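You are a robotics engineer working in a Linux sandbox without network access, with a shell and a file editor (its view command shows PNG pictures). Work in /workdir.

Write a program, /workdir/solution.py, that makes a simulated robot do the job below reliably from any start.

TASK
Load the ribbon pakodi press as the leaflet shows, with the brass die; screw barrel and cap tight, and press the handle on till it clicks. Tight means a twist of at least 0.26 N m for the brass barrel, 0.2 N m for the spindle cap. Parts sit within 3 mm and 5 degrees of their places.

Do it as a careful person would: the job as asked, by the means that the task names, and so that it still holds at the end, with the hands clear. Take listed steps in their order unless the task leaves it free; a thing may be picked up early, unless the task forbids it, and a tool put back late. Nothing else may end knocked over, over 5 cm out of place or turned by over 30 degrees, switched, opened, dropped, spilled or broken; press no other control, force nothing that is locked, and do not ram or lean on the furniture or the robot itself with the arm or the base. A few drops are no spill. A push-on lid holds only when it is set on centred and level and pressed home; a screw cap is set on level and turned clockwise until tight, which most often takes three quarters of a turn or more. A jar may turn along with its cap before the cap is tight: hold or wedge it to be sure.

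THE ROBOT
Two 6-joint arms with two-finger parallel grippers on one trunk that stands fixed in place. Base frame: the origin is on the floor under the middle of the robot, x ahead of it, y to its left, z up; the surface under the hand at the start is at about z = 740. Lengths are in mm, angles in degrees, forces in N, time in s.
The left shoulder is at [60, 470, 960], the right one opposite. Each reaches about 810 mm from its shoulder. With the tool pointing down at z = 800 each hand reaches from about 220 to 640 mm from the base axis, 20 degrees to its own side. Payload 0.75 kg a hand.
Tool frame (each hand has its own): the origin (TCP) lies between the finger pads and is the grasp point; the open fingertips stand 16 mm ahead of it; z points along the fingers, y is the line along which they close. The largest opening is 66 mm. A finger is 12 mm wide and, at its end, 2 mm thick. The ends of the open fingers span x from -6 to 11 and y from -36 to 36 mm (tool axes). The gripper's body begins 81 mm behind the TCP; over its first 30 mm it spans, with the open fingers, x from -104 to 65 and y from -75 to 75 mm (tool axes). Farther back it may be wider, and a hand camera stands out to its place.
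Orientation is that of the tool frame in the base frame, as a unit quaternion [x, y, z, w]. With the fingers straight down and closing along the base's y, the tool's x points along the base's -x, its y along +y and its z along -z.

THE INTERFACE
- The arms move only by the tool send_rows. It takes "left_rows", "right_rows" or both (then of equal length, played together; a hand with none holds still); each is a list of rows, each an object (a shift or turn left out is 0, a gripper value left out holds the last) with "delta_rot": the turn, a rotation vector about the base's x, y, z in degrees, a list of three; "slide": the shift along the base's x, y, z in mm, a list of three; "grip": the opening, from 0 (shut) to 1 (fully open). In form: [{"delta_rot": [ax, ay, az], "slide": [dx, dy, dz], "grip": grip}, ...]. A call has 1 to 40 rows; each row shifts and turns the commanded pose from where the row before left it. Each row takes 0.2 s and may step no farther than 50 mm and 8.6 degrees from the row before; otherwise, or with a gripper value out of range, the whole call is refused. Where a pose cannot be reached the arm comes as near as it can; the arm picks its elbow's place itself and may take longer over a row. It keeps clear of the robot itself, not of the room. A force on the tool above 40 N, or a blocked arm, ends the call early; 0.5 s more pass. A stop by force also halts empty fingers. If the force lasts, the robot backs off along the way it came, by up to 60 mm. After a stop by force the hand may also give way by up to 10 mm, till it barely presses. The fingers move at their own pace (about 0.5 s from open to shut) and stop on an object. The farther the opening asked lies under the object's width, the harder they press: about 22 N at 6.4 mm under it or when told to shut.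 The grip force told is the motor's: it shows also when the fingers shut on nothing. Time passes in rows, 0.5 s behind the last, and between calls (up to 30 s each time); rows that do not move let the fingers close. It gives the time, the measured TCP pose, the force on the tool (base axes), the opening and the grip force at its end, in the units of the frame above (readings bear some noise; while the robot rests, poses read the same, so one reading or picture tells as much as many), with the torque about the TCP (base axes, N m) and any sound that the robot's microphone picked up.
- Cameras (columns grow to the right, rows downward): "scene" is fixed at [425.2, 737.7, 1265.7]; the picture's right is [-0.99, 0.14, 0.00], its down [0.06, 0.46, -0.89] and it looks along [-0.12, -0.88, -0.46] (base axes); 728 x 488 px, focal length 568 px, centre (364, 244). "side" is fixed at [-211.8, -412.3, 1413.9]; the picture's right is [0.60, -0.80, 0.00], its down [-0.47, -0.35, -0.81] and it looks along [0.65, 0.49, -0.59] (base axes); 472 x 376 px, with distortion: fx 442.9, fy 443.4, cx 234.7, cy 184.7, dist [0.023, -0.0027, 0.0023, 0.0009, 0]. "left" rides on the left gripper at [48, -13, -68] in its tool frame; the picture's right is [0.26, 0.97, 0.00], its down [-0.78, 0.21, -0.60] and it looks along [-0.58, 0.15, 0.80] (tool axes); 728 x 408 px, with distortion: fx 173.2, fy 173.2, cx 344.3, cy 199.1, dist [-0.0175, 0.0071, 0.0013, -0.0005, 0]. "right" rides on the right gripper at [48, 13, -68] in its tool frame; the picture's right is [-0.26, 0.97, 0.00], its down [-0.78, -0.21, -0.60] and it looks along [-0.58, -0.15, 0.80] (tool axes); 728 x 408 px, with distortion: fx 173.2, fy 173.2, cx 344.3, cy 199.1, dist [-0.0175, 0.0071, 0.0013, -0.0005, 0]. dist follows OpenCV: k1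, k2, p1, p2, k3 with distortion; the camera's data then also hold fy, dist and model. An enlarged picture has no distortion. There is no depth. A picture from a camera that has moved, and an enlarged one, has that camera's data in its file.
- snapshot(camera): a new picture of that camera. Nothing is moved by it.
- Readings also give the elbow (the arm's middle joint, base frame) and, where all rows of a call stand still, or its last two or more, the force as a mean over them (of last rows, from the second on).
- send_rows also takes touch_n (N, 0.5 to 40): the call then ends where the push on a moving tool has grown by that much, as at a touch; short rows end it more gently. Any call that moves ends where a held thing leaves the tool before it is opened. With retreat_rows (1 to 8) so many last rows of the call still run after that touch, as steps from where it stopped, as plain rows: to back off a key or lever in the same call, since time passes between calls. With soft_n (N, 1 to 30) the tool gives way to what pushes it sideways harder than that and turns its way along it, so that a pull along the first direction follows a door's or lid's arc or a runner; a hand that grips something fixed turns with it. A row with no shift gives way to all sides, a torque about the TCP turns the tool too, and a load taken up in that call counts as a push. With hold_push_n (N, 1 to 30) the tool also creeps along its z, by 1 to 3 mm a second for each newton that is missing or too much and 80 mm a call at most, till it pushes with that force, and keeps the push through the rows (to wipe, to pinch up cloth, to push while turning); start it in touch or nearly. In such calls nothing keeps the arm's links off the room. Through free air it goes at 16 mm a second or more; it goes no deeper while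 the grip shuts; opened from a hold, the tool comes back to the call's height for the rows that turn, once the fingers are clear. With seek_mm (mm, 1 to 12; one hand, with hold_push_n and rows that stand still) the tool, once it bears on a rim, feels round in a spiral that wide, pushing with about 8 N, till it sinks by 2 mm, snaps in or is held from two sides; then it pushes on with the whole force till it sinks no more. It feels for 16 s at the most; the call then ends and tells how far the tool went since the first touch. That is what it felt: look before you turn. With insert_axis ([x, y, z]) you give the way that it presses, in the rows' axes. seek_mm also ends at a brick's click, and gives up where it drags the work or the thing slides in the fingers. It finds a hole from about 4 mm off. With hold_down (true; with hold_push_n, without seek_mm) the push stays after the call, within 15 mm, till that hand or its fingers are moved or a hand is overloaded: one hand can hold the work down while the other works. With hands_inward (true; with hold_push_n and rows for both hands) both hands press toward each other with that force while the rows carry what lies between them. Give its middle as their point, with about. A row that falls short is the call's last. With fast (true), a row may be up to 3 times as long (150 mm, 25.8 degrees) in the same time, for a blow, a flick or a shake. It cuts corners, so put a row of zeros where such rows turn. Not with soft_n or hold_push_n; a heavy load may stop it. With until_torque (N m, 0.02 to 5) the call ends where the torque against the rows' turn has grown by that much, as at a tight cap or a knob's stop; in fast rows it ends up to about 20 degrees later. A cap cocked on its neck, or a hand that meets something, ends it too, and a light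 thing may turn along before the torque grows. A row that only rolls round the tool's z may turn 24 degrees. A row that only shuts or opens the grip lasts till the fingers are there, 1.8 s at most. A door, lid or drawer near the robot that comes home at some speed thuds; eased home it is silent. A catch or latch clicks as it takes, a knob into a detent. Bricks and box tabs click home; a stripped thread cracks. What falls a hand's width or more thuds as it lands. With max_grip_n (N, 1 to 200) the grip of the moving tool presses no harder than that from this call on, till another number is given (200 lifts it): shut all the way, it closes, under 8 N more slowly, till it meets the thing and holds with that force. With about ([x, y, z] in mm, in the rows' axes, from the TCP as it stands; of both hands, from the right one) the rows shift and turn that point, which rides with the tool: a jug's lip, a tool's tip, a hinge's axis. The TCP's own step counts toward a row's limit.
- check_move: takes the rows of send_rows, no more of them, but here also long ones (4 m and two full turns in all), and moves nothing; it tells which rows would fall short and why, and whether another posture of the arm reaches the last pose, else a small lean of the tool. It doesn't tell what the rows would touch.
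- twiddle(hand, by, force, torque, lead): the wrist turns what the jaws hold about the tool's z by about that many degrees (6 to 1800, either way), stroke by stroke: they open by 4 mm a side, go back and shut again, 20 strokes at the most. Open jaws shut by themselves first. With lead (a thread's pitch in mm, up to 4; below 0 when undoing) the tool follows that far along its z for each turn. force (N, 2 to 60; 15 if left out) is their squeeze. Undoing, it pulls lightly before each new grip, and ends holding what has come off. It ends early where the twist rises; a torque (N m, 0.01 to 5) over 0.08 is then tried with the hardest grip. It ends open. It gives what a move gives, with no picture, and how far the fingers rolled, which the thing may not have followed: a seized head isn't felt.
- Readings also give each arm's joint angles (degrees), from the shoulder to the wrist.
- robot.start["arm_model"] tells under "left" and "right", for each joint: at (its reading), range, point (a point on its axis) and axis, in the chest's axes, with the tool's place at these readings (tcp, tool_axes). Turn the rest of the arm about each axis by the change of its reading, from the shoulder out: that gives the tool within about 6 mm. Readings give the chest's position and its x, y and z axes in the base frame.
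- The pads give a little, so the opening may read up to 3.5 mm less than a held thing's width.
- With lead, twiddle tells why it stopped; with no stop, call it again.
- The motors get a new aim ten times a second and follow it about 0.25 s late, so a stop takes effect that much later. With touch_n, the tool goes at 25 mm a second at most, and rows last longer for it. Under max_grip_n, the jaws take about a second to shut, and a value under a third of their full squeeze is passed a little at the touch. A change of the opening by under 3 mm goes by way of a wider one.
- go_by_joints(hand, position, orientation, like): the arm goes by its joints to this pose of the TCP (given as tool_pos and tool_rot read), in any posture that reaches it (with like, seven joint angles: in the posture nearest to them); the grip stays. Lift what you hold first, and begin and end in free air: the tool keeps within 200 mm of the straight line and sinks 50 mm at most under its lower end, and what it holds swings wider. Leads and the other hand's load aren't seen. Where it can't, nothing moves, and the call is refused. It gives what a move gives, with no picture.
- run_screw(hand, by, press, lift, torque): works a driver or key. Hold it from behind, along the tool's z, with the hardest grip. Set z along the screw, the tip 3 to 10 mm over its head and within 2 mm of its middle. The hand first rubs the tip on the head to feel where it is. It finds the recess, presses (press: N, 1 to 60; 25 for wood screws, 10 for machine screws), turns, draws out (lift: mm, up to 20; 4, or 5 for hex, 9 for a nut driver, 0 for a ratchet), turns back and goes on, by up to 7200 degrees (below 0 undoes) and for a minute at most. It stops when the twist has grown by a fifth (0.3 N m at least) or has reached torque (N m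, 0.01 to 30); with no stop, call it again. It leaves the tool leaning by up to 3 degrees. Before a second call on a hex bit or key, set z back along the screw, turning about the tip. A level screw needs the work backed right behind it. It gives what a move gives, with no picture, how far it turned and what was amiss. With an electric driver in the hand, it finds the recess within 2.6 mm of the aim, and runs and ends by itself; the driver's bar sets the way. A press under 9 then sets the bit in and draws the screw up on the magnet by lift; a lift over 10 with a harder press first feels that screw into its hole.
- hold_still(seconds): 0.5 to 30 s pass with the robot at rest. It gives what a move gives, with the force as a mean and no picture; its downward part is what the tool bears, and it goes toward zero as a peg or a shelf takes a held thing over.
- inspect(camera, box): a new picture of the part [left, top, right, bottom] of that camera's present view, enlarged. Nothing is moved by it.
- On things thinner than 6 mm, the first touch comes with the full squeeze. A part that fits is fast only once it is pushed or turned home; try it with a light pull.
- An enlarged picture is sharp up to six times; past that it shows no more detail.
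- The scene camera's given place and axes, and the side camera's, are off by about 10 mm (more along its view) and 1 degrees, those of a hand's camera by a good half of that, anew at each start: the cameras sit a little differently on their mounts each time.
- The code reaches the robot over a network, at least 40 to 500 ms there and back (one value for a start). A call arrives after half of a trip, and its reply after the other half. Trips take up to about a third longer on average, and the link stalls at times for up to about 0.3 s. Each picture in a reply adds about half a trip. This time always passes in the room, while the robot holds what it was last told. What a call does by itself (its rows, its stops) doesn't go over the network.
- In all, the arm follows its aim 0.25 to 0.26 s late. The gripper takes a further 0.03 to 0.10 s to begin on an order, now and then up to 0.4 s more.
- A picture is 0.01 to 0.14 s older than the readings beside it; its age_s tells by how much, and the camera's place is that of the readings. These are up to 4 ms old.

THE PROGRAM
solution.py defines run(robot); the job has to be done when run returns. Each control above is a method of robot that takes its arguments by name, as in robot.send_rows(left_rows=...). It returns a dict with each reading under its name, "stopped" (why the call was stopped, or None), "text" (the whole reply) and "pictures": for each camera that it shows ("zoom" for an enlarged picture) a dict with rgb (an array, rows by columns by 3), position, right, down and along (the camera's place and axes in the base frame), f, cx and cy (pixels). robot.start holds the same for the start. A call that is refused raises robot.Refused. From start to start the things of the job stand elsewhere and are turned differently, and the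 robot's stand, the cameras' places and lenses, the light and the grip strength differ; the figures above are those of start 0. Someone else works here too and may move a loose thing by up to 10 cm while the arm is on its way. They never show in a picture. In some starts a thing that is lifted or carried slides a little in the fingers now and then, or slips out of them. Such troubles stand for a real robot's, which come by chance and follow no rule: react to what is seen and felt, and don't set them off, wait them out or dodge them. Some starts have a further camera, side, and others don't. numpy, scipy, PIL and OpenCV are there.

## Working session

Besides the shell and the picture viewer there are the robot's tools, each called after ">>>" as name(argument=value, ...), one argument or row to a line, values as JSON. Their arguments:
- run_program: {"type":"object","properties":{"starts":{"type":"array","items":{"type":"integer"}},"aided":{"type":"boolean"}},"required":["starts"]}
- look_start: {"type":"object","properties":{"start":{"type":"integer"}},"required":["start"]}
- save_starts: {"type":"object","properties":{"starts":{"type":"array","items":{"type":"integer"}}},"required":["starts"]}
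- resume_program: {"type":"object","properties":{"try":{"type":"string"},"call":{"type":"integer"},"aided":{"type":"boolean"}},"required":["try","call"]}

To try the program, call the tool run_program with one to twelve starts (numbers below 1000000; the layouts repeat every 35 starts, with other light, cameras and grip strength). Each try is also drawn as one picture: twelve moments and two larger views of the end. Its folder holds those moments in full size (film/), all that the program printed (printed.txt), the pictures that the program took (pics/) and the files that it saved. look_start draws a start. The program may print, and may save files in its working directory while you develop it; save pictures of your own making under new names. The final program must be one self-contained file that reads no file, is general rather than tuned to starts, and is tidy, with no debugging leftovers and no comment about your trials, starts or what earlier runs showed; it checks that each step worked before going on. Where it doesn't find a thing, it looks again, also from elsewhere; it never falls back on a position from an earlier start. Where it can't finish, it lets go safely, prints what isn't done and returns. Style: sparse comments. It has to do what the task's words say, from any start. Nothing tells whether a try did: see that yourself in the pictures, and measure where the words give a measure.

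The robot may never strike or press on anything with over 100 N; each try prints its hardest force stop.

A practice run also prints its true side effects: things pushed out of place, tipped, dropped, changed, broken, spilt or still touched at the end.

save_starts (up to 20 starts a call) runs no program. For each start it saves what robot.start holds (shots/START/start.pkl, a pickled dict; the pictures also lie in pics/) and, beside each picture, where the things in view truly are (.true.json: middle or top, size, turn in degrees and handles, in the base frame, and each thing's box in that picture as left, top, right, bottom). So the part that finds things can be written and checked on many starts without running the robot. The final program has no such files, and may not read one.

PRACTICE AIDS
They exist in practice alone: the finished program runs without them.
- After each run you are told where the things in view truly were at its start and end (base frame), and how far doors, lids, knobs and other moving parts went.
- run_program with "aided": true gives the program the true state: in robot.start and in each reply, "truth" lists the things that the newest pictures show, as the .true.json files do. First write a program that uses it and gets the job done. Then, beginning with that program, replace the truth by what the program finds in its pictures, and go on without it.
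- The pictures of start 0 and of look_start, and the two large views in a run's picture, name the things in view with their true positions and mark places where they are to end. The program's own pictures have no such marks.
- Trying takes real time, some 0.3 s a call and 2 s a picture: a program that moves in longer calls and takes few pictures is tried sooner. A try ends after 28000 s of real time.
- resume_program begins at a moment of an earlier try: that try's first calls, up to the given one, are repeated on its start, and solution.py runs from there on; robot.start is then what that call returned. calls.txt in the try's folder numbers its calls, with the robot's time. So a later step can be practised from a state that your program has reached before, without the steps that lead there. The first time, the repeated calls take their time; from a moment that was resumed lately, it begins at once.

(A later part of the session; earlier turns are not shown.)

```bash
cd /workdir && cat src/10_base.py src/20_shape.py src/25_parts.py src/30_view.py
```

```text
"""Loads the ribbon pakodi press: die, barrel, dough, piston, spindle cap, handle.

The parts are found by fitting their known shapes to the hand cameras' pictures, and every
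grasp and insertion is steered by such fits. Lengths are in mm, angles in degrees.
"""
from dataclasses import dataclass

import cv2
import numpy as np
from scipy.ndimage import distance_transform_edt, grey_closing
from scipy.optimize import least_squares
from scipy.spatial import ConvexHull
from scipy.spatial.transform import Rotation

X, Y, Z = np.eye(3)
HANDS = ("left", "right")
OPENING = 66.0
TABLE = 740.0


class Trouble(Exception):
    """A step did not work out."""


# ---------------------------------------------------------------- geometry

def norm(v):
    return np.linalg.norm(v, axis=-1)


def unit(v):
    v = np.asarray(v, float)
    return v / np.maximum(norm(v), 1e-9)[..., None]


def rot(vector):
    return Rotation.from_rotvec(vector, degrees=True).as_matrix()


def rotvec(matrix):
    return Rotation.from_matrix(matrix[..., :3, :3]).as_rotvec(degrees=True)


def pose(position=(0, 0, 0), rotation=np.eye(3)):
    frame = np.tile(np.eye(4), (*np.shape(position)[:-1], 1, 1))
    frame[..., :3, :3], frame[..., :3, 3] = rotation, position
    return frame


def inv(frame):
    return np.linalg.inv(frame)


def apply(frame, points):
    return points @ frame[:3, :3].T + frame[:3, 3]


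def shifted(frame, shift):
    return pose(shift) @ frame


def turned(frame, vector, about):
    rotation = rot(vector)
    return pose(about - rotation @ about, rotation) @ frame


def swing(a, b):
    """The shortest turn that takes direction a to direction b."""
    cross = np.cross(a, b)
    return unit(cross) * np.degrees(np.arctan2(norm(cross), np.dot(a, b)))


def tilt_of(frame):
    return norm(swing(frame[:3, 2], Z))


def stands(frame):
    return tilt_of(frame) < 20


def righted(frame, height=0.0):
    """The frame, unless it lies, set upright about its point at that height."""
    return turned(frame, swing(frame[:3, 2], Z) * stands(frame), apply(frame, height * Z))


def heading(v):
    return np.degrees(np.arctan2(v[1], v[0]))


def wrap(angle, period=360.0):
    return (angle + period / 2) % period - period / 2


# ---------------------------------------------------------------- shapes

class Lathed:
    """A solid of turned pieces, each (origin, axis, profile of (radius, height) points)."""

    def __init__(self, *pieces, spacing=2.5):
        self.given, self.pieces = pieces, []
        points, tangents = [], []
        for origin, axis, profile, *smooth in pieces:
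            frame = pose(origin, rot(swing(Z, unit(axis))))
            profile = np.array(profile, float)
            self.pieces.append((frame, profile))
            for r, z in () if smooth else np.unique(profile[profile[:, 0] > 0], axis=0):
                a = np.linspace(0, 2 * np.pi, 4 * int(1.6 * r / spacing + 3), endpoint=False)
                points.append(apply(frame, np.c_[r * np.cos(a), r * np.sin(a), z + 0 * a]))
                tangents.append(np.c_[-np.sin(a), np.cos(a), 0 * a] @ frame[:3, :3].T)
        self.spacing = spacing
        self.points, self.tangents = np.vstack(points), np.vstack(tangents)
        self.middle = self.points[:, 2].mean() * Z

    def edges(self, eye):
        """Points and directions of the creases and outlines that show from eye."""
        points, tangents = [self.points], [self.tangents]
        for frame, profile in self.pieces:
            e = (eye - frame[:3, 3]) @ frame[:3, :3]
            for (r0, z0), (r1, z1) in zip(profile, profile[1:]):
                count = int(abs(z1 - z0) / self.spacing * 1.5)
                if count < 1:
                    continue
                cosine = (r0 + (r1 - r0) * (e[2] - z0) / (z1 - z0)) / max(norm(e[:2]), 1e-6)
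                for side in (-1, 1) if abs(cosine) < 1 else ():
                    a = np.arctan2(e[1], e[0]) + side * np.arccos(cosine)
                    ends = apply(frame, np.array([[r * np.cos(a), r * np.sin(a), z] for r, z in ((r0, z0), (r1, z1))]))
                    points.append(ends[0] + np.outer((np.arange(count) + 0.5) / count, ends[1] - ends[0]))
                    tangents.append(np.tile(unit(ends[1] - ends[0]), (count, 1)))
        points, tangents = np.vstack(points), np.vstack(tangents)
        shown = ~self.hides(eye, points)
        return points[shown], tangents[shown]

    def hides(self, eye, points):
        """Which of the points lie behind this solid, seen from eye."""
        hidden = np.zeros(len(points), bool)
        last = 1 - 0.3 / norm(points - eye)[:, None]
        for frame, profile in self.pieces:
            e = (eye - frame[:3, 3]) @ frame[:3, :3]
            d = (points - eye) @ frame[:3, :3]
            (r0, z0), (dr, dz) = profile[:-1].T, np.diff(profile, axis=0).T
            dz = np.where(dz == 0, 1e-3, dz)
            r_eye, r_rate = r0 + dr / dz * (e[2] - z0), dr / dz * d[:, 2:]
            a = (d[:, :2] ** 2).sum(1)[:, None] - r_rate ** 2
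            b = (d[:, :2] @ e[:2])[:, None] - r_eye * r_rate
            square = b * b - a * (e[:2] @ e[:2] - r_eye ** 2)
            root = np.sqrt(np.abs(square))
            for t in ((-b - root) / (a + 1e-12), (-b + root) / (a + 1e-12)):
                along = (e[2] + t * d[:, 2:] - z0) / dz
                hidden |= ((square > 0) & (t > 0) & (t < last) & (along >= 0) & (along <= 1)).any(1)
        return hidden


class Hull:
    """A convex solid."""

    def __init__(self, corners):
        self.planes = ConvexHull(corners).equations

    def hides(self, eye, points):
        rate = (points - eye) @ self.planes[:, :3].T
        t = -(self.planes @ np.r_[eye, 1]) / (rate + 1e-12)
        return np.where(rate < 0, t, 0).max(1, initial=0) < np.where(rate > 0, t, 1).min(1, initial=1)


class Fingers:
    """The two fingers at an opening, in the tool frame: the edges that the hand's camera sees."""

    middle = np.zeros(3)

    def __init__(self, width):
        lines, self.hulls, self.width = [], [], width
        for side in (1, -1):
            inner = np.array([8.5, side * width / 2, 16])
            outer, far = inner + 2 * side * Y, inner - 9.9 * X
            up_outer, up_inner, up_far = np.array([[0.199, 0.438, -1], [0.196, 0.099, -1], [-0.36, 0.099, -1]]) * (1, side, 1)
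            lines += [(outer, outer + 40 * up_outer, 36), (outer, inner, 3), (inner, far, 14),
                      (far, far + 50 * up_far, 40), (inner + 24 * up_inner, inner + 50 * up_inner, 16)]
            corners = [outer, inner, far, outer + 70 * up_outer, inner + 70 * up_inner, far + 70 * up_far]
            self.hulls.append(Hull([c + 0.6 * d for c in corners for d in (X, -X, Y, -Y, Z)]))
        self.points = np.vstack([a + np.outer((np.arange(n) + 0.5) / n, b - a) for a, b, n in lines])
        self.tangents = np.vstack([np.tile(unit(b - a), (n, 1)) for a, b, n in lines])

    def edges(self, eye):
        return self.points, self.tangents

    def hides(self, eye, points):
        return np.any([hull.hides(eye, points) for hull in self.hulls], 0)


# ---------------------------------------------------------------- the press

@dataclass
class Tumble:
    """How a part may lie on the table, and where it is gripped to be moved there or stood up."""
    tilts: tuple          # turns about its y at which it rests; negative ones look like one of the others
    tip: float            # from how far off it falls into such a rest
    width: float
    centres: tuple
    axis: tuple = (0, 0, 1)


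@dataclass(eq=False)
class Part:
    """A part's frame has its origin in the middle of its underside."""
    name: str
    shape: Lathed
    bulk: list            # upright cylinders (x, y, radius, top) that hold it
    tumble: Tumble = None
    waist: float = 0      # height at which it is gripped to be fitted
    width: float = 0      # its width there
    pad: float = 0        # how far ahead of the TCP the fingers meet it
    mouth: float = 0      # height over the stand's feet of the rim or tip that it goes onto
    seat: float = 0       # height over the stand's feet of its underside when it is home
    dip: float = 0        # how far below the mouth it is let go
    twist: float = 0      # N m that count as tight

    @property
    def height(self):
        return self.shape.points[:, 2].max()


def upright(*profile):
    return (0, 0, 0), Z, profile


def tube(a, b, radius):
    return a, b - a, [(0, 0), (radius, 0), (radius, norm(b - a)), (0, norm(b - a))], "smooth"


LEGS = [rot(Z * angle) @ X for angle in (0, 120, 240)]
STAND = Part(
    "stand",
    Lathed(upright((18.4, 80), (35.9, 80), (35.9, 102), (27.35, 102), (25.35, 100), (25.35, 88), (18.4, 88), (18.4, 80)),
           *(tube(37 * leg + 84 * Z, 64 * leg + 74.1 * Z, 7.25) for leg in LEGS),
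           *(tube(71.7 * leg + 66 * Z, 88 * leg + 12 * Z, 7.25) for leg in LEGS),
           *((88 * leg, Z, [(0, 0), (13.9, 0), (14.7, 1.15), (9.2, 15.25), (0, 15.25)]) for leg in LEGS), spacing=3),
    [(0, 0, 36, 102)] + [(*(out * leg[:2]), radius, top) for leg in LEGS
                         for out, radius, top in ((46, 10, 90), (64, 12, 82), (76, 12, 60), (88, 15, 25))])
DIE = Part(
    "brass die",
    Lathed(upright((0, 0), (24, 0), (24.5, 0.5), (24.5, 3.3), (23.95, 4), (0, 4)), spacing=2),
    [(0, 0, 25, 4), (0, 0, 55, -12)], Tumble((0,), 15, 49, ((0, 0, 2),)),
    waist=2, width=49, pad=11.5, mouth=102, seat=88, dip=-6.5)
BARREL = Part(
    "barrel",
    Lathed(upright((22.15, 0), (24, 0), (25, 1), (25, 10.7), (25, 67.6), (28, 67.6), (28, 72.8), (25, 72.8),
                   (25, 89.6), (23.9, 90), (22.15, 90), (22.15, 0))),
    [(0, 0, 28, 90)], Tumble((0, 88, 180), 12, 50, ((0, 0, 47),)),
    waist=70.2, width=56, pad=9.5, mouth=102, seat=92, dip=4, twist=0.26)
DOUGH = Part(
    "dough roll",
    Lathed(upright((0, 0), (14.8, 0), (18.8, 4), (18.8, 62), (14.8, 66), (0, 66))),
    [(0, 0, 19, 66)], Tumble((0, 90, -180), 10, 37.6, ((0, 0, 33),)),
    waist=56, width=37.6, pad=10, mouth=182, seat=92, dip=42)
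PISTON = Part(
    "piston",
    Lathed(upright((0, 0), (20.5, 0), (21.5, 1), (21.5, 7), (20.5, 8), (7, 8), (7, 25), (6, 26), (0, 26)), spacing=2),
    [(0, 0, 22, 26)], Tumble((0, 129, 180), 40, 43, ((0, 0, 4),)),
    waist=19.5, width=14, pad=10, mouth=182, seat=158, dip=15)
CAP = Part(
    "spindle cap",
    Lathed(upright((0, 0), (29.45, 0), (29.45, 20.3), (27.05, 24.8), (10.73, 24.8), (10.73, 36.8), (4.91, 36.8),
                   (4.91, 91.7), (3.86, 91.7), (3.86, 103.8), (2.66, 105), (0, 105))),
    [(0, 0, 30, 25), (0, 0, 11, 105)], Tumble((0, 107), 25, 58.9, ((0, 0, 13),)),
    waist=12, width=58.9, pad=10, mouth=182, seat=170, dip=6, twist=0.2)
HANDLE = Part(
    "handle",
    Lathed(upright((0, 0), (12, 0), (12, 24), (10, 26), (0, 26)),
           ((0, 0, 19), Y, [(0, -54), (4.9, -54), (6.82, -50.5), (6.82, -24), (5, -20), (4, -20),
                            (4, 20), (5, 20), (6.82, 24), (6.82, 50.5), (4.9, 54), (0, 54)]), spacing=2),
    [(0, y, 12, 26) for y in (-44, -22, 0, 22, 44)],
    Tumble((0, 90, 180, -90), 22, 13.6, ((0, -31, 19), (0, 31, 19)), Y),
    waist=13, width=24, pad=10, mouth=275, seat=260, dip=11)
ORDER = (DIE, BARREL, DOUGH, PISTON, CAP, HANDLE)


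# ---------------------------------------------------------------- pictures

class View:
    """A picture, with its camera's frame (x right, y down, z ahead)."""

    BORDER = 64

    def __init__(self, picture, frame):
        self.rgb, self.frame = np.asarray(picture["rgb"]), frame
        self.eye = frame[:3, 3]
        self.f = np.array([picture["f"], picture.get("fy", picture["f"])])
        self.centre = np.array([picture["cx"], picture["cy"]]) - 0.5
        self.dist = picture.get("dist")
        self.size = np.array(self.rgb.shape[1::-1])
        self.levels, self.maps = {}, {}

    def project(self, points):
        c = (points - self.eye) @ self.frame[:3, :3]
        xy = c[..., :2] / np.maximum(c[..., 2:], 1.0)
        if self.dist is not None:
            k1, k2, p1, p2, k3 = self.dist
            x, y = np.moveaxis(np.clip(xy, -4, 4), -1, 0)
            r2 = x * x + y * y
            gain = 1 + r2 * (k1 + r2 * (k2 + r2 * k3))
            xy = np.stack([x * gain + 2 * p1 * x * y + p2 * (r2 + 2 * x * x),
                           y * gain + 2 * p2 * x * y + p1 * (r2 + 2 * y * y)], -1)
        return xy * self.f + self.centre

    def inside(self, pixels, margin=3):
        return ((pixels > margin) & (pixels < self.size - 1 - margin)).all(-1)

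    def level(self, step):
        """The smoothed picture at 1/step of its size, its slopes, and the grain of these."""
        if step not in self.levels:
            image = self.rgb.astype(np.float32)
            if step > 1:
                image = cv2.resize(image, None, fx=1 / step, fy=1 / step, interpolation=cv2.INTER_AREA)
            image = cv2.GaussianBlur(image, (0, 0), 0.8)
            gx, gy = (cv2.Sobel(image, -1, i, 1 - i, scale=1 / 8) for i in (1, 0))
            self.levels[step] = image, gx, gy, np.median(norm(gx[::4, ::4]))
        return self.levels[step]

    def edge_maps(self, step):
        """For eight directions, how clearly an edge runs that way near each pixel."""
        if step not in self.maps:
            image, gx, gy, grain = self.level(step)
            xx, yy, xy = (gx * gx).sum(-1), (gy * gy).sum(-1), (gx * gy).sum(-1)
            clear = np.maximum(np.sqrt(xx + yy) - 2 * grain, 0) / (2 + grain + 0.05 * image.mean(-1))
            angle = np.arctan2(2 * xy, xx - yy)
            maps = [clear / (1 + clear) * np.maximum(np.cos(angle - k * np.pi / 4), 0) ** 4 for k in range(8)]
            self.maps[step] = np.array([np.pad(cv2.blur(cv2.dilate(m, None), (3, 3)), self.BORDER, constant_values=0.15)
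                                        for m in maps])
        return self.maps[step]

    def colours(self, points):
        """The logarithms of red, green and blue at the points."""
        u, v = np.moveaxis(np.clip(self.project(points), 0, self.size - 1).round().astype(int), -1, 0)
        return np.log(4 + self.level(1)[0][v, u])

    def crossings(self, pixels, normals, reach, step=1, keep=6):
        """Offsets and weights of the picture's edges along each normal."""
        image, gx, gy, grain = self.level(step)
        s = np.arange(-reach - 1, reach + 2)
        at = ((pixels[:, None] + 0.5) / step - 0.5 + s[:, None] * normals[:, None]).astype(np.float32)
        light, gx, gy = (cv2.remap(m, at, None, cv2.INTER_LINEAR, borderMode=cv2.BORDER_REPLICATE)
                         for m in (image, gx, gy))
        nx, ny = normals.T.astype(np.float32)[:, :, None, None]
        across, along = norm(gx * nx + gy * ny), norm(gy * nx - gx * ny)[:, 1:-1]
        before, peak, after = across[:, :-2], across[:, 1:-1], across[:, 2:]
        clear = np.maximum(peak - 2.0 * along - grain, 0) / (0.4 + grain + 0.012 * light[:, 1:-1].mean(-1))
        weight = np.where((peak > before) & (peak >= after), clear / (1 + clear), 0)
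        offset = s[1:-1] + np.clip(0.5 * (after - before) / np.maximum(2 * peak - before - after, 1e-6), -0.5, 0.5)
        best = np.argsort(-weight, axis=1)[:, :keep]
        return step * np.take_along_axis(offset, best, 1), np.take_along_axis(weight, best, 1)


def outline(view, shape, frame, screens=()):
    """The shape's edge points that show in the view: their places, pixels and normals."""
    points, tangents = shape.edges(apply(inv(frame), view.eye))
    points, tangents = apply(frame, points), tangents @ frame[:3, :3].T
    shown = view.inside(view.project(points))
    for screen, place in screens:
        back = inv(place)
        shown[shown] = ~screen.hides(apply(back, view.eye), apply(back, points[shown]))
    points, tangents = points[shown], tangents[shown]
    pixels = view.project(points)
    run = unit(view.project(points + 0.05 * tangents) - pixels)
    return points, pixels, run[:, ::-1] * (-1, 1)
```

```bash
cd /workdir && cat src/40_fit.py src/50_kin.py src/60_arm.py src/65_find.py
```

```text
def direction_bins(normals):
    return np.round(np.arctan2(normals[..., 1], normals[..., 0]) * 8 / np.pi).astype(int) % 8


def rough_places(view, shape, guess, reach, screens, scale=1.0):
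    """The two shifts of the guess across the view, within reach, where its outline matches best,
    each as (votes, frame). The guess is first moved to scale times its distance."""
    ray = apply(guess, shape.middle) - view.eye
    frame = shifted(guess, (scale - 1) * ray)
    points, pixels, normals = outline(view, shape, frame, screens)
    if len(points) < 20:
        return []
    pixel = max((points.mean(0) - view.eye) @ view.frame[:3, 2], 20) / view.f[0]
    step = 4 if pixel < 0.35 else 2
    reach = int(np.clip(reach / pixel / step, 2, View.BORDER - 1))
    maps, size = view.edge_maps(step), 2 * reach + 1
    thin = slice(None, None, len(pixels) // 200 + 1)
    corners = (pixels[thin] / step).astype(int) + View.BORDER - reach
    votes = np.mean([maps[k, v:v + size, u:u + size] for (u, v), k in zip(corners, direction_bins(normals[thin]))], 0)
    found = []
    for _ in range(2):
        v, u = np.unravel_index(votes.argmax(), votes.shape)
        found.append((votes[v, u], shifted(frame, view.frame[:3, :2] @ (np.array([u, v]) - reach) * step * pixel)))
        votes[max(v - 4, 0):v + 5, max(u - 4, 0):u + 5] = 0
    return found


def best(pairs, count):
    return [frame for _, frame in sorted(pairs, key=lambda pair: -pair[0])[:count]]


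def refine(view, shape, frame, guess, spread, tilt, screens, widths):
    """Pulls the shape's edges onto the picture's; gives the frame and the share that matches."""
    stiffness = np.r_[spread * np.ones(3), tilt * np.ones(3)] ** -2
    score = 0.0
    for width in widths:
        points, pixels, normals = outline(view, shape, frame, screens)
        if len(points) < 20:
            return frame, 0.0
        step = 2 if width >= 3 else 1
        offsets, weights = view.crossings(pixels, normals, int(3.5 * width / step) + 2, step)
        middle = points.mean(0)
        motions = [*np.eye(3), *(np.cross(axis, points - middle) * np.pi / 180 for axis in np.eye(3))]
        slopes = np.array([((view.project(points + 0.01 * m) - pixels) * normals).sum(1) / 0.01 for m in motions]).T
        away = np.r_[middle - apply(guess @ inv(frame), middle), rotvec(frame @ inv(guess))]
        change = np.zeros(6)
        for sigma in np.geomspace(width, 0.6 * width, 8):
            belief = weights * np.exp(-0.5 * ((offsets - (slopes @ change)[:, None]) / sigma) ** 2)
            score = belief.max(1).sum() / (len(points) + 10)
            belief *= 0.15 / sigma ** 2 / (0.3 + belief.sum(1, keepdims=True))
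            change = np.linalg.solve((slopes.T * belief.sum(1)) @ slopes + np.diag(stiffness),
                                     slopes.T @ (belief * offsets).sum(1) - stiffness * away)
        frame = shifted(turned(frame, change[3:], middle), change[:3])
    return frame, score


def fit(view, shape, guess, spread, tilt, screens=()):
    """The frame near the guess (to about spread mm and tilt degrees) that suits the view best."""
    span = min(2 * spread / norm(apply(guess, shape.middle) - view.eye), 0.25)
    starts = [place for scale in 1 + np.linspace(-span, span, 2 * int(span / 0.05) + 3)
              for place in rough_places(view, shape, guess, 2.5 * spread, screens, scale)]
    tries = [refine(view, shape, guess, guess, spread, tilt, screens, (8, 4, 2.5))]
    tries += [refine(view, shape, start, guess, spread, tilt, screens, (5, 3, 2.5)) for start in best(starts, 3)]
    frame = max(tries, key=lambda pair: pair[1])[0]
    return refine(view, shape, frame, guess, spread, tilt, screens, (2.5, 2, 1.6))


# ---------------------------------------------------------------- arms

class Linkage:
    """An arm's kinematics: waist, shoulder, elbow, forearm roll, wrist bend, tool roll."""

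    AXES = (Z, Y, Y, Z, Y, Z)

    def __init__(self, start, hand):
        model = start["arm_model"][hand]
        shoulder, elbow, wrist = np.array(model["point"])[[1, 3, 5]]
        self.shoulder = shoulder + start["chest position"]
        self.upper, self.fore, self.hand = norm(elbow - shoulder), norm(wrist - elbow), norm(model["tcp"] - wrist)

    def frames(self, joints):
        frames = [pose(self.shoulder)]
        turns = rot(np.array(self.AXES) * joints[:, None])
        for turn, length in zip(turns, (0, self.upper, self.fore, 0, 0, self.hand)):
            frames.append(frames[-1] @ pose(turn[:, 2] * length, turn))
        return frames

    def tool(self, joints):
        return self.frames(joints)[-1]

    def jacobian(self, joints, point=None):
        """Shift of the point (the TCP by default) and turn of the tool for a degree of each joint."""
        frames = self.frames(joints)
        point = frames[-1][:3, 3] if point is None else point
        axes = np.array([f[:3, :3] @ a for f, a in zip(frames, self.AXES)])
        arms = point - np.array([f[:3, 3] for f in frames[:-1]])
        return np.c_[np.radians(np.cross(axes, arms)), axes].T

    def joints(self, tool):
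        """The elbow-up posture for one tool frame or many; out of reach, the elbow reads 0."""
        x, y, z = np.moveaxis(tool[..., :3, 3] - self.hand * tool[..., :3, 2] - self.shoulder, -1, 0)
        cosine = (x * x + y * y + z * z - self.upper ** 2 - self.fore ** 2) / (2 * self.upper * self.fore)
        waist, elbow = np.arctan2(y, x), np.arccos(np.clip(cosine, -1, 1))
        shoulder = np.arctan2(np.hypot(x, y), z) - np.arctan2(self.fore * np.sin(elbow),
                                                              self.upper + self.fore * np.cos(elbow))
        forearm = Rotation.from_euler("ZY", np.stack([waist, shoulder + elbow], -1).reshape(-1, 2))
        m = forearm.inv().as_matrix().reshape(*x.shape, 3, 3) @ tool[..., :3, :3]
        return np.degrees(np.stack([waist, shoulder, elbow, np.arctan2(m[..., 1, 2], m[..., 0, 2]),
                                    np.arccos(np.clip(m[..., 2, 2], -1, 1)),
                                    np.arctan2(m[..., 2, 1], -m[..., 2, 0])], -1))


def leaning(azimuth, lean):
    """Tool axes that point down and lean toward the azimuth, with the camera underneath."""
    return rot(np.multiply.outer(azimuth, Z)) @ rot(Y * (180 - lean))


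def azimuth_of(frame):
    return wrap(heading(frame[:3, 1]) - 90)


def camera_frame(picture):
    u, _, vt = np.linalg.svd(np.column_stack([picture["right"], picture["down"], picture["along"]]))
    return pose(picture["position"], u @ vt)


def between(a, b, shift, turn):
    """Frames from a (left out) to b, at most shift mm and turn degrees apart."""
    way, twist = b[:3, 3] - a[:3, 3], rotvec(b @ inv(a))
    count = int(max(norm(way) / shift, norm(twist) / turn)) + 1
    return [pose(a[:3, 3] + t * way, rot(t * twist) @ a[:3, :3]) for t in np.arange(1, count + 1) / count]


class Arm:
    """One arm with its gripper and camera. Postures and frames are true ones: readings plus offsets."""

    def __init__(self, robot, hand):
        self.robot, self.hand, self.side = robot, hand, 1 if hand == "left" else -1
        self.linkage = Linkage(robot.start, hand)
        self.offsets = np.zeros(6)
        self.lead = np.zeros(6)   # share of its friction by which each joint's aim runs ahead
        self.drift = np.zeros(3)
        self.heard = ""
        self.read(robot.start)
        self.command, self.goal = self.aim(self.joints), self.tool
        self.lens = robot.start["pictures"][hand]
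        self.mount = inv(self.reading) @ camera_frame(self.lens)

    def read(self, reply):
        self.reply = reply
        self.reading = pose(reply[self.hand + "_tool_pos"], Rotation.from_quat(reply[self.hand + "_tool_rot"]).as_matrix())
        self.joints = self.linkage.joints(self.reading)
        self.width = reply[self.hand + "_width"]
        self.heard += str(reply.get("heard") or "")

    @property
    def tool(self):
        return self.linkage.tool(self.joints + self.offsets)

    @property
    def camera(self):
        return self.tool @ self.mount

    def ease(self, frames):
        """Degrees to spare from joint limits, the stretched elbow and the straight wrist."""
        joints = self.linkage.joints(frames) - self.offsets
        return np.minimum(joints - (-120, -60, 16, -115, 14, -165), (120, 79, 158, 115, 115, 165) - joints).min(-1)

    def lifted(self, frame, z):
        """The frame at height z, drawn in toward the shoulder if it would be out of reach there."""
        frame = shifted(frame, (z - frame[2, 3]) * Z)
        wrist = frame[:3, 3] - self.linkage.hand * frame[:3, 2] - self.linkage.shoulder
        reach = np.sqrt((0.985 * (self.linkage.upper + self.linkage.fore)) ** 2 - wrist[2] ** 2)
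        return shifted(frame, min(reach - norm(wrist[:2]), 0) * unit(wrist * (1, 1, 0)))

    def send(self, rows, **options):
        for first in range(0, len(rows), 40):
            self.read(self.robot.send_rows(**{self.hand + "_rows": rows[first:first + 40]}, **options))
            if self.reply["stopped"] or "out of reach" in self.reply["text"]:
                self.command, self.goal, self.lead = self.reading, self.tool, np.zeros(6)
                return False
        return True

    def aim(self, joints):
        """The command that brings the joints there against their friction and the arm's weight."""
        levers = self.linkage.jacobian(joints)[2]
        sag = levers * (0, 0.13, 0.03, 0, 0, 0)
        friction = np.array([0.12, 0.07 + 0.075 * abs(levers[1]), 0.36, 0.13, 0.18, 0.16])
        return shifted(self.linkage.tool(joints + sag + self.lead * friction), self.drift)

    def follow(self, frames, free=True, rest=1, **options):
        """Moves through the frames, leading each joint by its lag. In contact (not free), a frame
        that lies beyond what the hand meets sets how hard it presses."""
        rows, before = [], self.linkage.joints(self.goal) - self.offsets
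        for joints in self.linkage.joints(np.array(frames)) - self.offsets:
            self.lead = np.clip(self.lead + 30 * (joints - before), -1, 1)
            for aim in between(self.command, self.aim(joints), 48, 8.3):
                rows.append({"slide": (aim - self.command)[:3, 3].tolist(),
                             "delta_rot": rotvec(aim @ inv(self.command)).tolist()})
                self.command = aim
            before = joints
        self.goal = frames[-1]
        if not self.send(rows + [{}] * rest, **options):
            return False
        if free:
            self.drift += (self.goal - self.tool)[:3, 3]
            self.command[:3, :3] = rot(0.4 * rotvec(self.tool @ inv(self.goal))) @ self.command[:3, :3]
            self.goal = pose(self.tool[:3, 3], self.goal[:3, :3])
        return True

    def move(self, frame, step=25, **options):
        return self.follow(between(self.goal, frame, step, step / 4), **options)

    def settle(self, frame, step=25, within=0.9):
        """Moves to the frame through free air, and corrects till the readings agree."""
        for _ in range(4):
            if norm((frame - self.tool)[:3, 3] * (1, 1, 0.5)) < within and norm(rotvec(frame @ inv(self.goal))) < 0.5:
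                return
            if not self.move(frame, step):
                raise Trouble(f"the {self.hand} arm was stopped: {self.reply['stopped'] or 'out of reach'}")

    def travel(self, frame, z):
        """Goes up to height z, across, and down to the frame."""
        a, b = self.lifted(self.tool, max(z, self.tool[2, 3])), self.lifted(frame, max(z, frame[2, 3]))
        ends = self.linkage.joints(np.array([a, b]))
        count = int(max(norm((b - a)[:3, 3]) / 35, np.ptp(ends, axis=0).max() / 7)) + 2
        across = [self.lifted(self.linkage.tool(joints), height) for joints, height in
                  zip(np.linspace(*ends, count), np.linspace(a[2, 3], b[2, 3], count))]
        up, down = ([self.lifted(low, height) for height in np.arange(low[2, 3] + 15, high[2, 3], 25)]
                    for low, high in ((self.tool, a), (frame, b)))
        if not self.follow(up + across + down[::-1]):
            raise Trouble(f"the {self.hand} arm was stopped: {self.reply['stopped'] or 'out of reach'}")
        self.settle(frame, within=3)

    def relax(self):
        """Takes the push off whatever the hand touches."""
        self.lead, self.goal = np.zeros(6), self.tool
        self.follow([self.tool], free=False, rest=0)

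    def open(self, width):
        self.send([{"grip": min(width / OPENING, 1)}, {}])

    def shut(self, force):
        self.send([{"grip": 0}, {}], max_grip_n=force)
        if force < 10:
            self.send([{}] * 4)

    def view(self, points=None):
        """A picture from the hand's camera, enlarged about the points; None if they lie outside it."""
        if points is None:
            return View(self.robot.snapshot(camera=self.hand)["pictures"][self.hand], self.camera)
        whole = View(self.lens, self.camera)
        pixels = whole.project(points)
        if whole.inside(pixels).mean() < 0.15:
            return None
        pixels = np.clip(pixels, 0, whole.size)
        half = whole.size * np.clip((np.ptp(pixels, axis=0) / whole.size).max(), 1 / 6, 1) / 2
        middle = np.clip((pixels.min(0) + pixels.max(0)) / 2, half, whole.size - half)
        box = np.r_[middle - half, middle + half].round().astype(int).tolist()
        return View(self.robot.inspect(camera=self.hand, box=box)["pictures"]["zoom"], self.camera)

    def see(self, shape, guess, spread, tilt, screens=(), above=-np.inf):
        """Looks at the shape (its part above that height) near the guess; gives its frame and the match."""
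        points = apply(guess, shape.points[shape.points[:, 2] > above])
        margins = (1.5 * spread + 3) * np.vstack([self.camera[:3, :2].T, -self.camera[:3, :2].T])
        view = self.view((points + margins[:, None]).reshape(-1, 3))
        if view is None:
            return guess, 0.0
        return fit(view, shape, guess, spread, tilt, [*screens, (Fingers(self.width), self.tool)])

    def find_mount(self):
        """Finds where the camera truly sits from how the fingers look."""
        sights = []
        for width in (0.6 * OPENING, 0.8 * OPENING, OPENING):
            self.open(width)
            view = self.view(apply(self.tool, np.array([[0, -70, 12], [0, 70, 12]])))
            sights.append((view, Fingers(self.width)))
        found = [fit(*sight, self.tool, 5, 0.4)[0] for sight in sights]
        tries = [[refine(*sight, frame, self.tool, 5, 0.4, (), (3, 2, 1.6)) for sight in sights] for frame in found]
        frame, score = max(max(tries, key=lambda fits: sum(score for _, score in fits)), key=lambda pair: pair[1])
        self.mount = inv(frame) @ self.camera
        return score


# ---------------------------------------------------------------- finding things

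CELL = 5.0
CELLS = np.stack(np.meshgrid(np.arange(130, 800, CELL), np.arange(-650, 650, CELL), TABLE, indexing="ij"), -1)[:, :, 0]
LOOKOUTS = (((260, 250, 1160), -15, 12), ((370, 230, 1140), -10, 24), ((270, 240, 1130), -15, 0),
            ((380, 430, 1100), 0, 10), ((450, 140, 1080), -15, 5), ((290, 130, 1090), -15, 10))
DIE_REST = 26.0


def disc(radius):
    return cv2.getStructuringElement(cv2.MORPH_ELLIPSE, (2 * int(radius / CELL) + 1,) * 2)


def read_table(arm):
    """The cells where the hand's camera sees bare table, those that things cover, and spots among these."""
    view, axes = arm.view(), arm.tool[:3, :3]
    rays = (CELLS - view.eye) @ axes
    seen = view.inside(view.project(CELLS)) & (rays[..., 0] > -0.45 * rays[..., 2])
    r, g, b = np.moveaxis(view.colours(CELLS), -1, 0)
    green, yellow = g - r, g - b
    table = seen & (green > np.percentile(green[seen], 65))
    bare = seen & (green > 0.3 * np.median(green[table])) & (yellow < np.median(yellow[table]) + 0.25)
    taken = cv2.morphologyEx(np.uint8(bare), cv2.MORPH_CLOSE, disc(60)) * (seen & ~bare)
    density, spots = cv2.GaussianBlur(np.float32(taken), (0, 0), 10 / CELL), []
    while density.max() > 0.3:
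        spots.append(CELLS.reshape(-1, 3)[density.argmax()])
        density[norm(CELLS - spots[-1]) < 42] = 0
    return bare, taken > 0, spots


def along_ray(eye, point, z):
    return eye + (point - eye) * (z - eye[2]) / (point[2] - eye[2])


def resting(part, tilt, yaws):
    """Frames of the part, tilted and turned, that touch the table about its origin."""
    points = part.shape.points @ rot(tilt * Y).T
    middle = (points[:, 0].min() + points[:, 0].max()) / 2 if tilt else 0
    frame = pose((-middle, 0, TABLE - points[:, 2].min()), rot(tilt * Y))
    return np.array([pose(rotation=rot(yaw * Z)) @ frame for yaw in yaws])


def rests(part, fallen):
    """For each way in which the part may rest, its frames at the yaws that look different."""
    yaws = {STAND: range(0, 120, 10), HANDLE: range(0, 180, 9)}.get(part, [0])
    ways = [resting(part, tilt, range(0, 360, 10) if tilt % 180 else yaws)
            for tilt in (part.tumble.tilts if fallen and part.tumble else [0]) if tilt >= 0]
    return ways + [shifted(ways[0], DIE_REST * Z)] * (part is DIE)


def has_slots(view, frame):
    """Whether the disc has the brass die's three slots; unlike its colour, they show in any glare."""
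    slots = np.array([(x, y, 4) for x in np.linspace(-11, 11, 9) for y in (-8, 0, 8)])
    strips = slots + np.add.outer((-4, 0, 4), (-1, 0, 1))[..., None, None] * Y
    before, slot, after = np.moveaxis(
        view.colours(np.array([apply(frame, strips @ rot(yaw * Z)) for yaw in range(0, 180, 3)])).mean(-1), 1, 0)
    return np.percentile(np.minimum(before, after) - slot, 20, axis=-1).max() > 0.08


def identify(view, shape, way, spot, screens, doubt):
    """The best matches, as (score, frame), of the shape resting that way at the spot.
    Heights are known to about doubt mm."""
    starts, found = [], []
    for rest in way:
        middle = apply(rest, shape.middle)
        guess = shifted(rest, along_ray(view.eye, spot, middle[2]) - middle)
        starts += [(votes, shifted(rest, along_ray(view.eye, apply(frame, shape.middle), middle[2]) - middle))
                   for votes, frame in rough_places(view, shape, guess, 40, screens) if votes > 0.25]
    tilt = doubt / 4 if stands(way[0]) else 4
    for start in best(starts, 2):
        frame, score = refine(view, shape, start, start, (15, 15, doubt), (tilt, tilt, 10), screens, (5, 3, 2, 1.3))
        shown = len(outline(view, shape, frame, screens)[0]) / len(shape.edges(apply(inv(frame), view.eye))[0])
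        if shape is not DIE.shape or has_slots(view, frame):
            found.append((score * shown, frame))
    return found


def scan(arm, spots, sought, doubt):
    """Looks closely at the spots for each (part, shape, way); gives (score, part, frame) for each match."""
    cube = 80 * np.vstack([np.eye(3), -np.eye(3)])
    large = any(part is STAND for part, _, _ in sought)
    sightings = []
    while spots and sought:
        middles = np.array([along_ray(arm.camera[:3, 3], spot, TABLE + 40) for spot in spots])
        view = arm.view(middles[0] + cube * (1.7 if large else 1))
        shown = np.arange(len(spots)) == 0
        if view:
            shown |= view.inside(view.project(middles[:, None] + cube * (1.2 if large else 0.7))).all(1)
            screens = [(Fingers(arm.width), arm.tool)]
            sightings += [(score, part, frame) for part, shape, way in sought for spot in np.array(spots)[shown]
                          for score, frame in identify(view, shape, way, spot, screens, doubt)]
        spots = [spot for spot, done in zip(spots, shown) if not done]
    return sightings


def assign(sightings, least):
    """Each part's best sighting, with no two parts in one place."""
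    found, middles = {}, []
    for score, part, frame in sorted(sightings, key=lambda sighting: -sighting[0]):
        middle = apply(frame, part.shape.middle)
        if score > least and part not in found and all(norm(middle - other) > 35 for other in middles):
            found[part] = frame
            middles.append(middle)
    return found
```

```bash
cd /workdir && cat src/70_plan.py src/80_bench.py
```

```text
# ---------------------------------------------------------------- planning

AZIMUTHS = np.arange(-180, 180, 5.0)
LEANS = (0, 10, 20, 25, 30, 35, 40, 45, 50, 55, 60)
YAWS = np.arange(-180, 180, 30.0)
PLATFORM = (172, 835)  # front edge and top of the robot's own stand
WIDE, NARROW = 22, 9   # how much wider than a part the fingers open


@dataclass
class Hold:
    """A way to hold a part, and how awkward it is; a cost over 1 is too much."""
    arm: Arm
    tool: np.ndarray
    width: float
    cost: float

    @property
    def lean(self):
        return 180 - tilt_of(self.tool)

    @property
    def azimuth(self):
        return azimuth_of(self.tool)


def pinching(point, axes, pad):
    """The tool frame whose fingers meet at the point, pad mm ahead of the TCP."""
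    return pose(point - axes @ (3.5, 0, pad), axes)


def lowest_tip(frames, width):
    corners = np.array([(x, y, 16, 1) for x in (-1.5, 9) for y in (-width / 2 - 2, width / 2 + 2)])
    return (frames[..., 2, :] @ corners.T).min(-1)


def grasp(part, foot, azimuth, lean):
    """The tool frame that holds the upright part with its underside at foot."""
    frame = pinching(foot + part.waist * Z, leaning(azimuth, lean), part.pad)
    return shifted(frame, max(foot[2] + 0.3 - lowest_tip(frame, 0).min(), 0) * (foot[2] < TABLE + 18) * Z)


def way_out(tool):
    """The direction nearest to straight up in which the fingers leave what lies between them."""
    return unit(Z - tool[2, 1] * tool[:3, 1])


def hand_balls(arm, frames, width):
    """Centres and radii of balls that hold the gripper above its fingertips; the first six are the fingers."""
    half = min(width, OPENING) / 2
    pairs = np.array([(2.5, half + 5, -5, 10), (1, half + 9, -26, 17), (0, half + 14, -58, 27), (0, 56, -96, 26)])
    balls = np.vstack([(pairs[:, None] * [(1, 1, 1, 1), (1, -1, 1, 1)]).reshape(-1, 4), (52, -13 * arm.side, -77, 15),
                       (0, 0, -100, 34), (-70, 0, -116, 42), (-10, 0, -140, 40), (0, 0, -195, 42)])
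    return balls[:, :3] @ np.swapaxes(frames[..., :3, :3], -1, -2) + frames[..., None, :3, 3], balls[:, 3]


def clearance(arm, frames, width, obstacles):
    """How far the gripper stays from the table, the robot's stand and the obstacles."""
    centres, radii = hand_balls(arm, frames, width)
    x, y, z = np.moveaxis(centres, -1, 0)
    gaps = np.minimum(z - TABLE + 8, norm(np.maximum(centres[..., ::2] - PLATFORM, 0)) - 15)
    for x0, y0, radius, top in obstacles:
        gaps = np.minimum(gaps, np.hypot(np.maximum(np.hypot(x - x0, y - y0) - radius, 0), np.maximum(z - top, 0)))
    return (gaps - radii).min(-1)


def strain(arm, tools, width, rise, obstacles):
    """For each tool frame, how awkward it is to go there and to rise from there."""
    ease = arm.ease(np.array([tools, shifted(tools, rise * Z)])).min(0)
    near = obstacles[norm(obstacles[:, :2] - tools[0, :2, 3]) < 130 + obstacles[:, 3] - TABLE]
    room = np.zeros(len(tools))
    room[ease > -9] = clearance(arm, tools[ease > -9], width, near)
    return np.exp(-np.minimum(ease, 3 * ease) / 7) + np.exp((4 - room) / 9)


def strain_by_azimuth(arm, part, foot, lean, rise, obstacles):
    spindle = 9 * (part is CAP and lean < 29)
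    return strain(arm, grasp(part, foot, AZIMUTHS, lean), part.width + WIDE, rise, obstacles) + spindle


def askew(part, frame):
    """For each azimuth, the cost of the fingers' coming near the handle's bar."""
    return (wrap(AZIMUTHS - heading(frame[:3, 1]), 180) / 22) ** 4 * (part is HANDLE)


def way_to_pick(arm, part, frame, lean, obstacles):
    cost = strain_by_azimuth(arm, part, frame[:3, 3], lean, 50, obstacles) + askew(part, frame) + 0.006 * abs(lean - 40)
    return Hold(arm, grasp(part, frame[:3, 3], AZIMUTHS[cost.argmin()], lean), part.width, cost.min())


def way_to_fit(arm, part, stand, lean, obstacles):
    depth = max(part.dip, 0) + (6 if part.twist else 0)
    foot = apply(stand, (part.mouth - depth) * Z)
    cost = strain_by_azimuth(arm, part, foot, lean, depth + 20, obstacles)
    if part.twist:
        cost = np.mean([np.roll(cost, step) for step in range(-4, 5)], 0)
    return Hold(arm, grasp(part, foot, AZIMUTHS[cost.argmin()], lean), part.width, cost.min())


def free_arc(arm, cost):
    """The azimuths on either side of the hand's own between which it turns with ease."""
    azimuth = azimuth_of(arm.tool)
    turns = wrap(AZIMUTHS - azimuth)
    awkward = turns[cost > max(0.3, 2 * cost[abs(turns) < 20].min())]
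    return (azimuth + min(awkward[awkward < 0].max(initial=-50) + 5, -15),
            azimuth + max(awkward[awkward > 0].min(initial=50) - 5, 15))


class Grips:
    """One arm's grips across a round section of a part, from all sides, as tool frames in the part's frame."""

    def __init__(self, arm, part, width, centre, axis=Z, rolls=range(0, 360, 15)):
        axes = np.concatenate([leaning(np.array(rolls), lean) for lean in range(0, 360, 15)])
        tools = pinching(np.array(centre), rot(swing(Z, axis)) @ axes, 11.5 if width < 20 else part.pad)
        centres, radii = hand_balls(arm, tools, width)
        room = (norm(centres[:, 6:, None] - part.shape.points[::8]).min(-1) - radii[6:]).min(-1)
        self.arm, self.width, self.tools = arm, width, tools[room > 10]

    def costs(self, frames, obstacles):
        """How awkward each grip is at each of the part's frames, which differ only in yaw."""
        tools = frames[:, None] @ self.tools
        usable = (tools[0, :, 2, 2] < -0.48) & (lowest_tip(tools[0], self.width + NARROW) > TABLE - 2)
        costs = np.full(tools.shape[:2], np.inf)
        if usable.any():
            tools = tools[:, usable].reshape(-1, 4, 4)
            slant = 0.4 * tools[:, 2, 1] ** 2 + 0.1 * (tools[:, 2, 0] + 0.4) ** 2
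            grazing = 0.2 * np.exp((TABLE - lowest_tip(tools, self.width + NARROW)) / 2)
            cost = strain(self.arm, tools, self.width + NARROW, 50, obstacles) + slant + grazing
            costs[:, usable] = cost.reshape(len(frames), -1)
        return costs


def all_grips(arm, part):
    rolls = (75, 90, 105, 255, 270, 285) if part is HANDLE else range(0, 360, 15)
    return [Grips(arm, part, part.width, part.waist * Z, Z, rolls),
            *(Grips(arm, part, part.tumble.width, centre, part.tumble.axis) for centre in part.tumble.centres)]


# ---------------------------------------------------------------- the bench

class Bench:
    """The arms and what is known of the things on the table."""

    def __init__(self, robot):
        self.arms = [Arm(robot, hand) for hand in HANDS]
        self.places = {}     # frames of the stand and of the parts that are not fitted yet
        self.fitted = []
        self.fallen = set()  # parts that need not be upright
        self.bare, self.covered = np.zeros((2, *CELLS.shape[:2]), bool)

    def on_press(self, height):
        return shifted(self.places[STAND], height * Z)

    def press_shape(self):
        """The stand with the parts on it that show from the side."""
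        pieces = [(frame[:3, 3] + part.seat * Z, frame[:3, 2], profile) for part in self.fitted if part.twist
                  for frame, profile in part.shape.pieces]
        return Lathed(*STAND.shape.given, *pieces)

    def bulk(self, *without):
        """Upright cylinders (x, y, radius, top) that hold the parts."""
        frames, cylinders = {**self.places, **{part: self.on_press(part.seat) for part in self.fitted}}, []
        for part, frame in frames.items():
            if part in without:
                continue
            if stands(frame):
                cylinders += [(*apply(frame, np.array([x, y, 0]))[:2], radius, frame[2, 3] + top)
                              for x, y, radius, top in part.bulk]
            else:
                cylinders += [(x, y, 12, z) for x, y, z in apply(frame, part.shape.points[::20])]
        return cylinders

    def obstacles(self, *without):
        """Upright cylinders for the parts, for low clutter and for what stands where the bare table ends."""
        far = grey_closing((CELLS[..., 0] * self.bare).max(0), int(200 / CELL))
        wall = [(x + back, y, 30, TABLE + top) for x, y in zip(far[::8], CELLS[0, ::8, 1]) if x > 450
                for back, top in ((35, 90), (100, 270))]
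        cells = CELLS[::4, ::4][self.covered[::4, ::4]]
        for part in self.places.keys() & without:
            cells = cells[norm((cells - apply(self.places[part], part.shape.middle))[:, :2]) > 68]
        return np.reshape(self.bulk(*without) + wall + [(x, y, 12, z + 31) for x, y, z in cells], (-1, 4))

    def around_press(self, part):
        return self.obstacles(part, STAND, *self.fitted)

    def ceiling(self, *without):
        """A height that clears all the parts."""
        return max(top for *_, top in self.bulk(*without)) + 50

    def other(self, arm):
        return self.arms[arm is self.arms[0]]

    def park(self, *arms):
        for arm in arms or self.arms:
            frame = pose(arm.linkage.shoulder + (330, -40 * arm.side, 110), leaning(0, 0))
            if norm((frame - arm.tool)[:3, 3]) > 10:
                arm.travel(frame, TABLE + 340)

    def sought(self, parts, anyhow=False):
        return [(part, self.press_shape() if part is STAND else part.shape, way)
                for part in parts for way in rests(part, anyhow or part in self.fallen)]

    def survey(self, parts, doubt=2.0, arms=None):
        """Looks over the table from two lookouts, and from more till the parts are found; gives those found."""
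        sightings, bare, covered, arms = [], False, False, arms or self.arms
        for count, (position, azimuth, lean) in enumerate(LOOKOUTS, 1):
            for arm in arms:
                arm.travel(pose(np.multiply(position, (1, arm.side, 1)), leaning(azimuth * arm.side, lean)), TABLE + 340)
            for arm in arms:
                free, taken, spots = read_table(arm)
                bare, covered = bare | free, covered | taken
                sure = assign(sightings, 0.5)
                sought = self.sought([part for part in parts if part not in sure], count > 2)
                sightings += scan(arm, [spot for spot in spots if spot[1] * arm.side > -250], sought,
                                  doubt if count < 4 else max(doubt, 8))
            found = assign(sightings, 0.45 if count < 3 else 0.4 if count < len(LOOKOUTS) else 0.32)
            if len(found) == len(parts) and count > 1:
                break
        self.park(*arms)
        self.places.update({part: righted(frame, part.waist) for part, frame in found.items()})
        if arms is self.arms:
            self.bare, self.covered = bare, covered & ~bare
        return found

    def find_press(self, doubt=2.0, arms=None):
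        if not self.survey([STAND], doubt, arms):
            raise Trouble("the stand was not found")

    def find_parts(self):
        parts = ORDER[len(self.fitted):]
        for part in set(parts) - set(self.survey(parts)):
            self.places.pop(part, None)

    def sights_of_stand(self, arm):
        """Looks at the stand from four far-apart postures; gives each with the stand in the tool frame."""
        sights = []
        axes = np.concatenate([leaning(AZIMUTHS[abs(AZIMUTHS) < 110], lean) for lean in (15, 30, 45, 55)])
        above = self.on_press(180)[:3, 3]
        for back in range(0, 250, 40):
            frames = pose(above + back * unit(arm.linkage.shoulder - above) - 25 * axes[:, :, 2], axes)
            frames = frames[arm.ease(frames) > 6]
            if len(frames) > 25:
                break
        postures, chosen = arm.linkage.joints(frames), [arm.ease(frames).argmax()] if len(frames) else []
        while 0 < len(chosen) < 4:
            chosen.append(norm(postures[:, None] - postures[chosen]).min(1).argmax())
        for frame in frames[chosen]:
            arm.travel(frame, frame[2, 3])
            stand, score = arm.see(STAND.shape, self.places[STAND], 15 if sights else 28, (3, 3, 6))
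            if score < 0.62:
                spots = [spot for spot in read_table(arm)[2] if norm((spot - above)[:2]) < 300]
                others = [(other, match) for match, _, other in scan(arm, spots, self.sought([STAND]), 12)]
                stand, score = max([(stand, score), *others], key=lambda pair: pair[1])
                stand, score = arm.see(STAND.shape, stand, 8, (3, 3, 6))
            if score > 0.4:
                sights.append((arm, arm.joints, inv(arm.tool) @ stand))
                self.places[STAND] = righted(stand, 90)
        self.park(arm)
        return sights

    def calibrate(self):
        """Finds the joints' offsets from how the stand looks from several postures."""
        sights = [sight for arm in self.arms for sight in self.sights_of_stand(arm)]
        guess = self.places[STAND]

        def misfit(values):
            stand = guess @ pose(values[12:15], rot(values[15] * Z))
            errors = [values[:12] / np.tile([1.5, 0.4, 0.4, 4, 2, 3], 2), [(stand[2, 3] - TABLE) / 2]]
            for arm, joints, seen in sights:
                offsets = values[:12].reshape(2, 6)[self.arms.index(arm)]
                error = inv(stand) @ arm.linkage.tool(joints + offsets) @ seen
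                errors += [apply(error, 90 * Z) - 90 * Z, rotvec(error) / 0.3]
            return np.concatenate(errors)

        while len(sights) > 2:
            values = least_squares(misfit, least_squares(misfit, np.zeros(16)).x, loss="soft_l1", f_scale=2).x
            errors = abs(misfit(values)[13:]).reshape(-1, 6).max(1)
            if errors.max() < 6:
                break
            del sights[errors.argmax()]
        else:
            raise Trouble("the views of the stand disagree")
        for arm, offsets in zip(self.arms, values[:12].reshape(2, 6)):
            arm.offsets = offsets
            arm.goal = arm.tool
        self.places[STAND] = guess @ pose(values[12:15], rot(values[15] * Z))

    def way_to_fit(self, arm, part, lean):
        return way_to_fit(arm, part, self.places[STAND], lean, self.around_press(part))

    def direct_way(self, part):
        """The best hold that takes the part from where it rests to the press."""
        place, holds = self.places[part], []
        obstacles = self.around_press(part) if place[2, 3] > TABLE + 80 else self.obstacles(part)
        for arm in self.arms:
            for lean in LEANS:
                holds.append(way_to_pick(arm, part, righted(place, part.waist), lean, obstacles))
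                holds[-1].cost += self.way_to_fit(arm, part, lean).cost if stands(place) else np.inf
        return min(holds, key=lambda hold: hold.cost)

    def free_spots(self, part):
        """Spots of bare table within easy reach, each with its distance from the nearest thing."""
        own = norm((CELLS - apply(self.places[part], part.shape.middle))[..., :2]) < 68
        room = CELL * distance_transform_edt(np.pad(self.bare | (own & self.covered), 1))[1:-1, 1:-1]
        for x, y, radius, _ in self.bulk(part):
            room = np.minimum(room, norm(CELLS[..., :2] - (x, y)) - radius)
        reach = np.min([abs(norm((CELLS - arm.linkage.shoulder)[..., :2]) - 420) for arm in self.arms], 0)
        merit = np.where((room > 45) & (reach < 170), np.minimum(room, 100) - 0.08 * abs(CELLS[..., 1]), 0)
        spots = []
        while merit.max() > 0 and len(spots) < 14:
            cell = np.unravel_index(merit.argmax(), merit.shape)
            spots.append((CELLS[cell], room[cell]))
            merit[norm(CELLS - CELLS[cell]) < 80] = 0
        return spots

    def way_round(self, part):
        """The best way to the press by setting the part down elsewhere, or another way up, once or more.
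        Gives the first hold, with the cost of the whole way, and the frame at which the part is let go."""
        obstacles, tumble = self.obstacles(part), part.tumble
        grips = [grips for arm in self.arms for grips in all_grips(arm, part)]
        fits = [self.way_to_fit(arm, part, lean) for arm in self.arms for lean in (25, 35, 45, 55)]
        frames, costs, onward = [], [], []
        for spot, room in self.free_spots(part):
            fitting = np.min([strain_by_azimuth(hold.arm, part, spot, hold.lean, 50, obstacles) + hold.cost
                              for hold in fits], 0)
            for tilt in tumble.tilts:
                tipped = [shifted(resting(part, tilt + tip * tumble.tip, YAWS), spot - TABLE * Z) for tip in (0, -1, 1)]
                extent = norm((apply(tipped[0][0], part.shape.points) - spot)[:, :2]).max()
                frames += zip(*tipped)
                costs += zip(*(np.hstack([g.costs(f, obstacles) for g in grips]) + np.exp((extent + 8 - room) / 8) + extra
                               for f, extra in zip(tipped, (0.2, 0.3, 0.3))))
                ready = tilt == 0 or (part is DOUGH and tilt == -180)
                onward += [(fitting + askew(part, frame)).min() if ready else np.inf for frame in tipped[0]]
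        if not frames:
            raise Trouble("no free spot is seen on the table")
        costs, onward = np.array(costs, np.float32), np.array(onward)
        for _ in range(4):
            setting = (costs + onward[:, None, None]).reshape(3 * len(costs), -1)
            onward = np.minimum(onward, (costs[:, 0] + setting.min(0)).min(1))
        totals = np.hstack([g.costs(self.places[part][None], obstacles) for g in grips])[0] + setting.min(0)
        choice = totals.argmin()
        g, tool = [(g, tool) for g in grips for tool in g.tools][choice]
        return (Hold(g.arm, self.places[part] @ tool, g.width, totals[choice]),
                np.reshape(frames, (-1, 4, 4))[setting[:, choice].argmin()])
```

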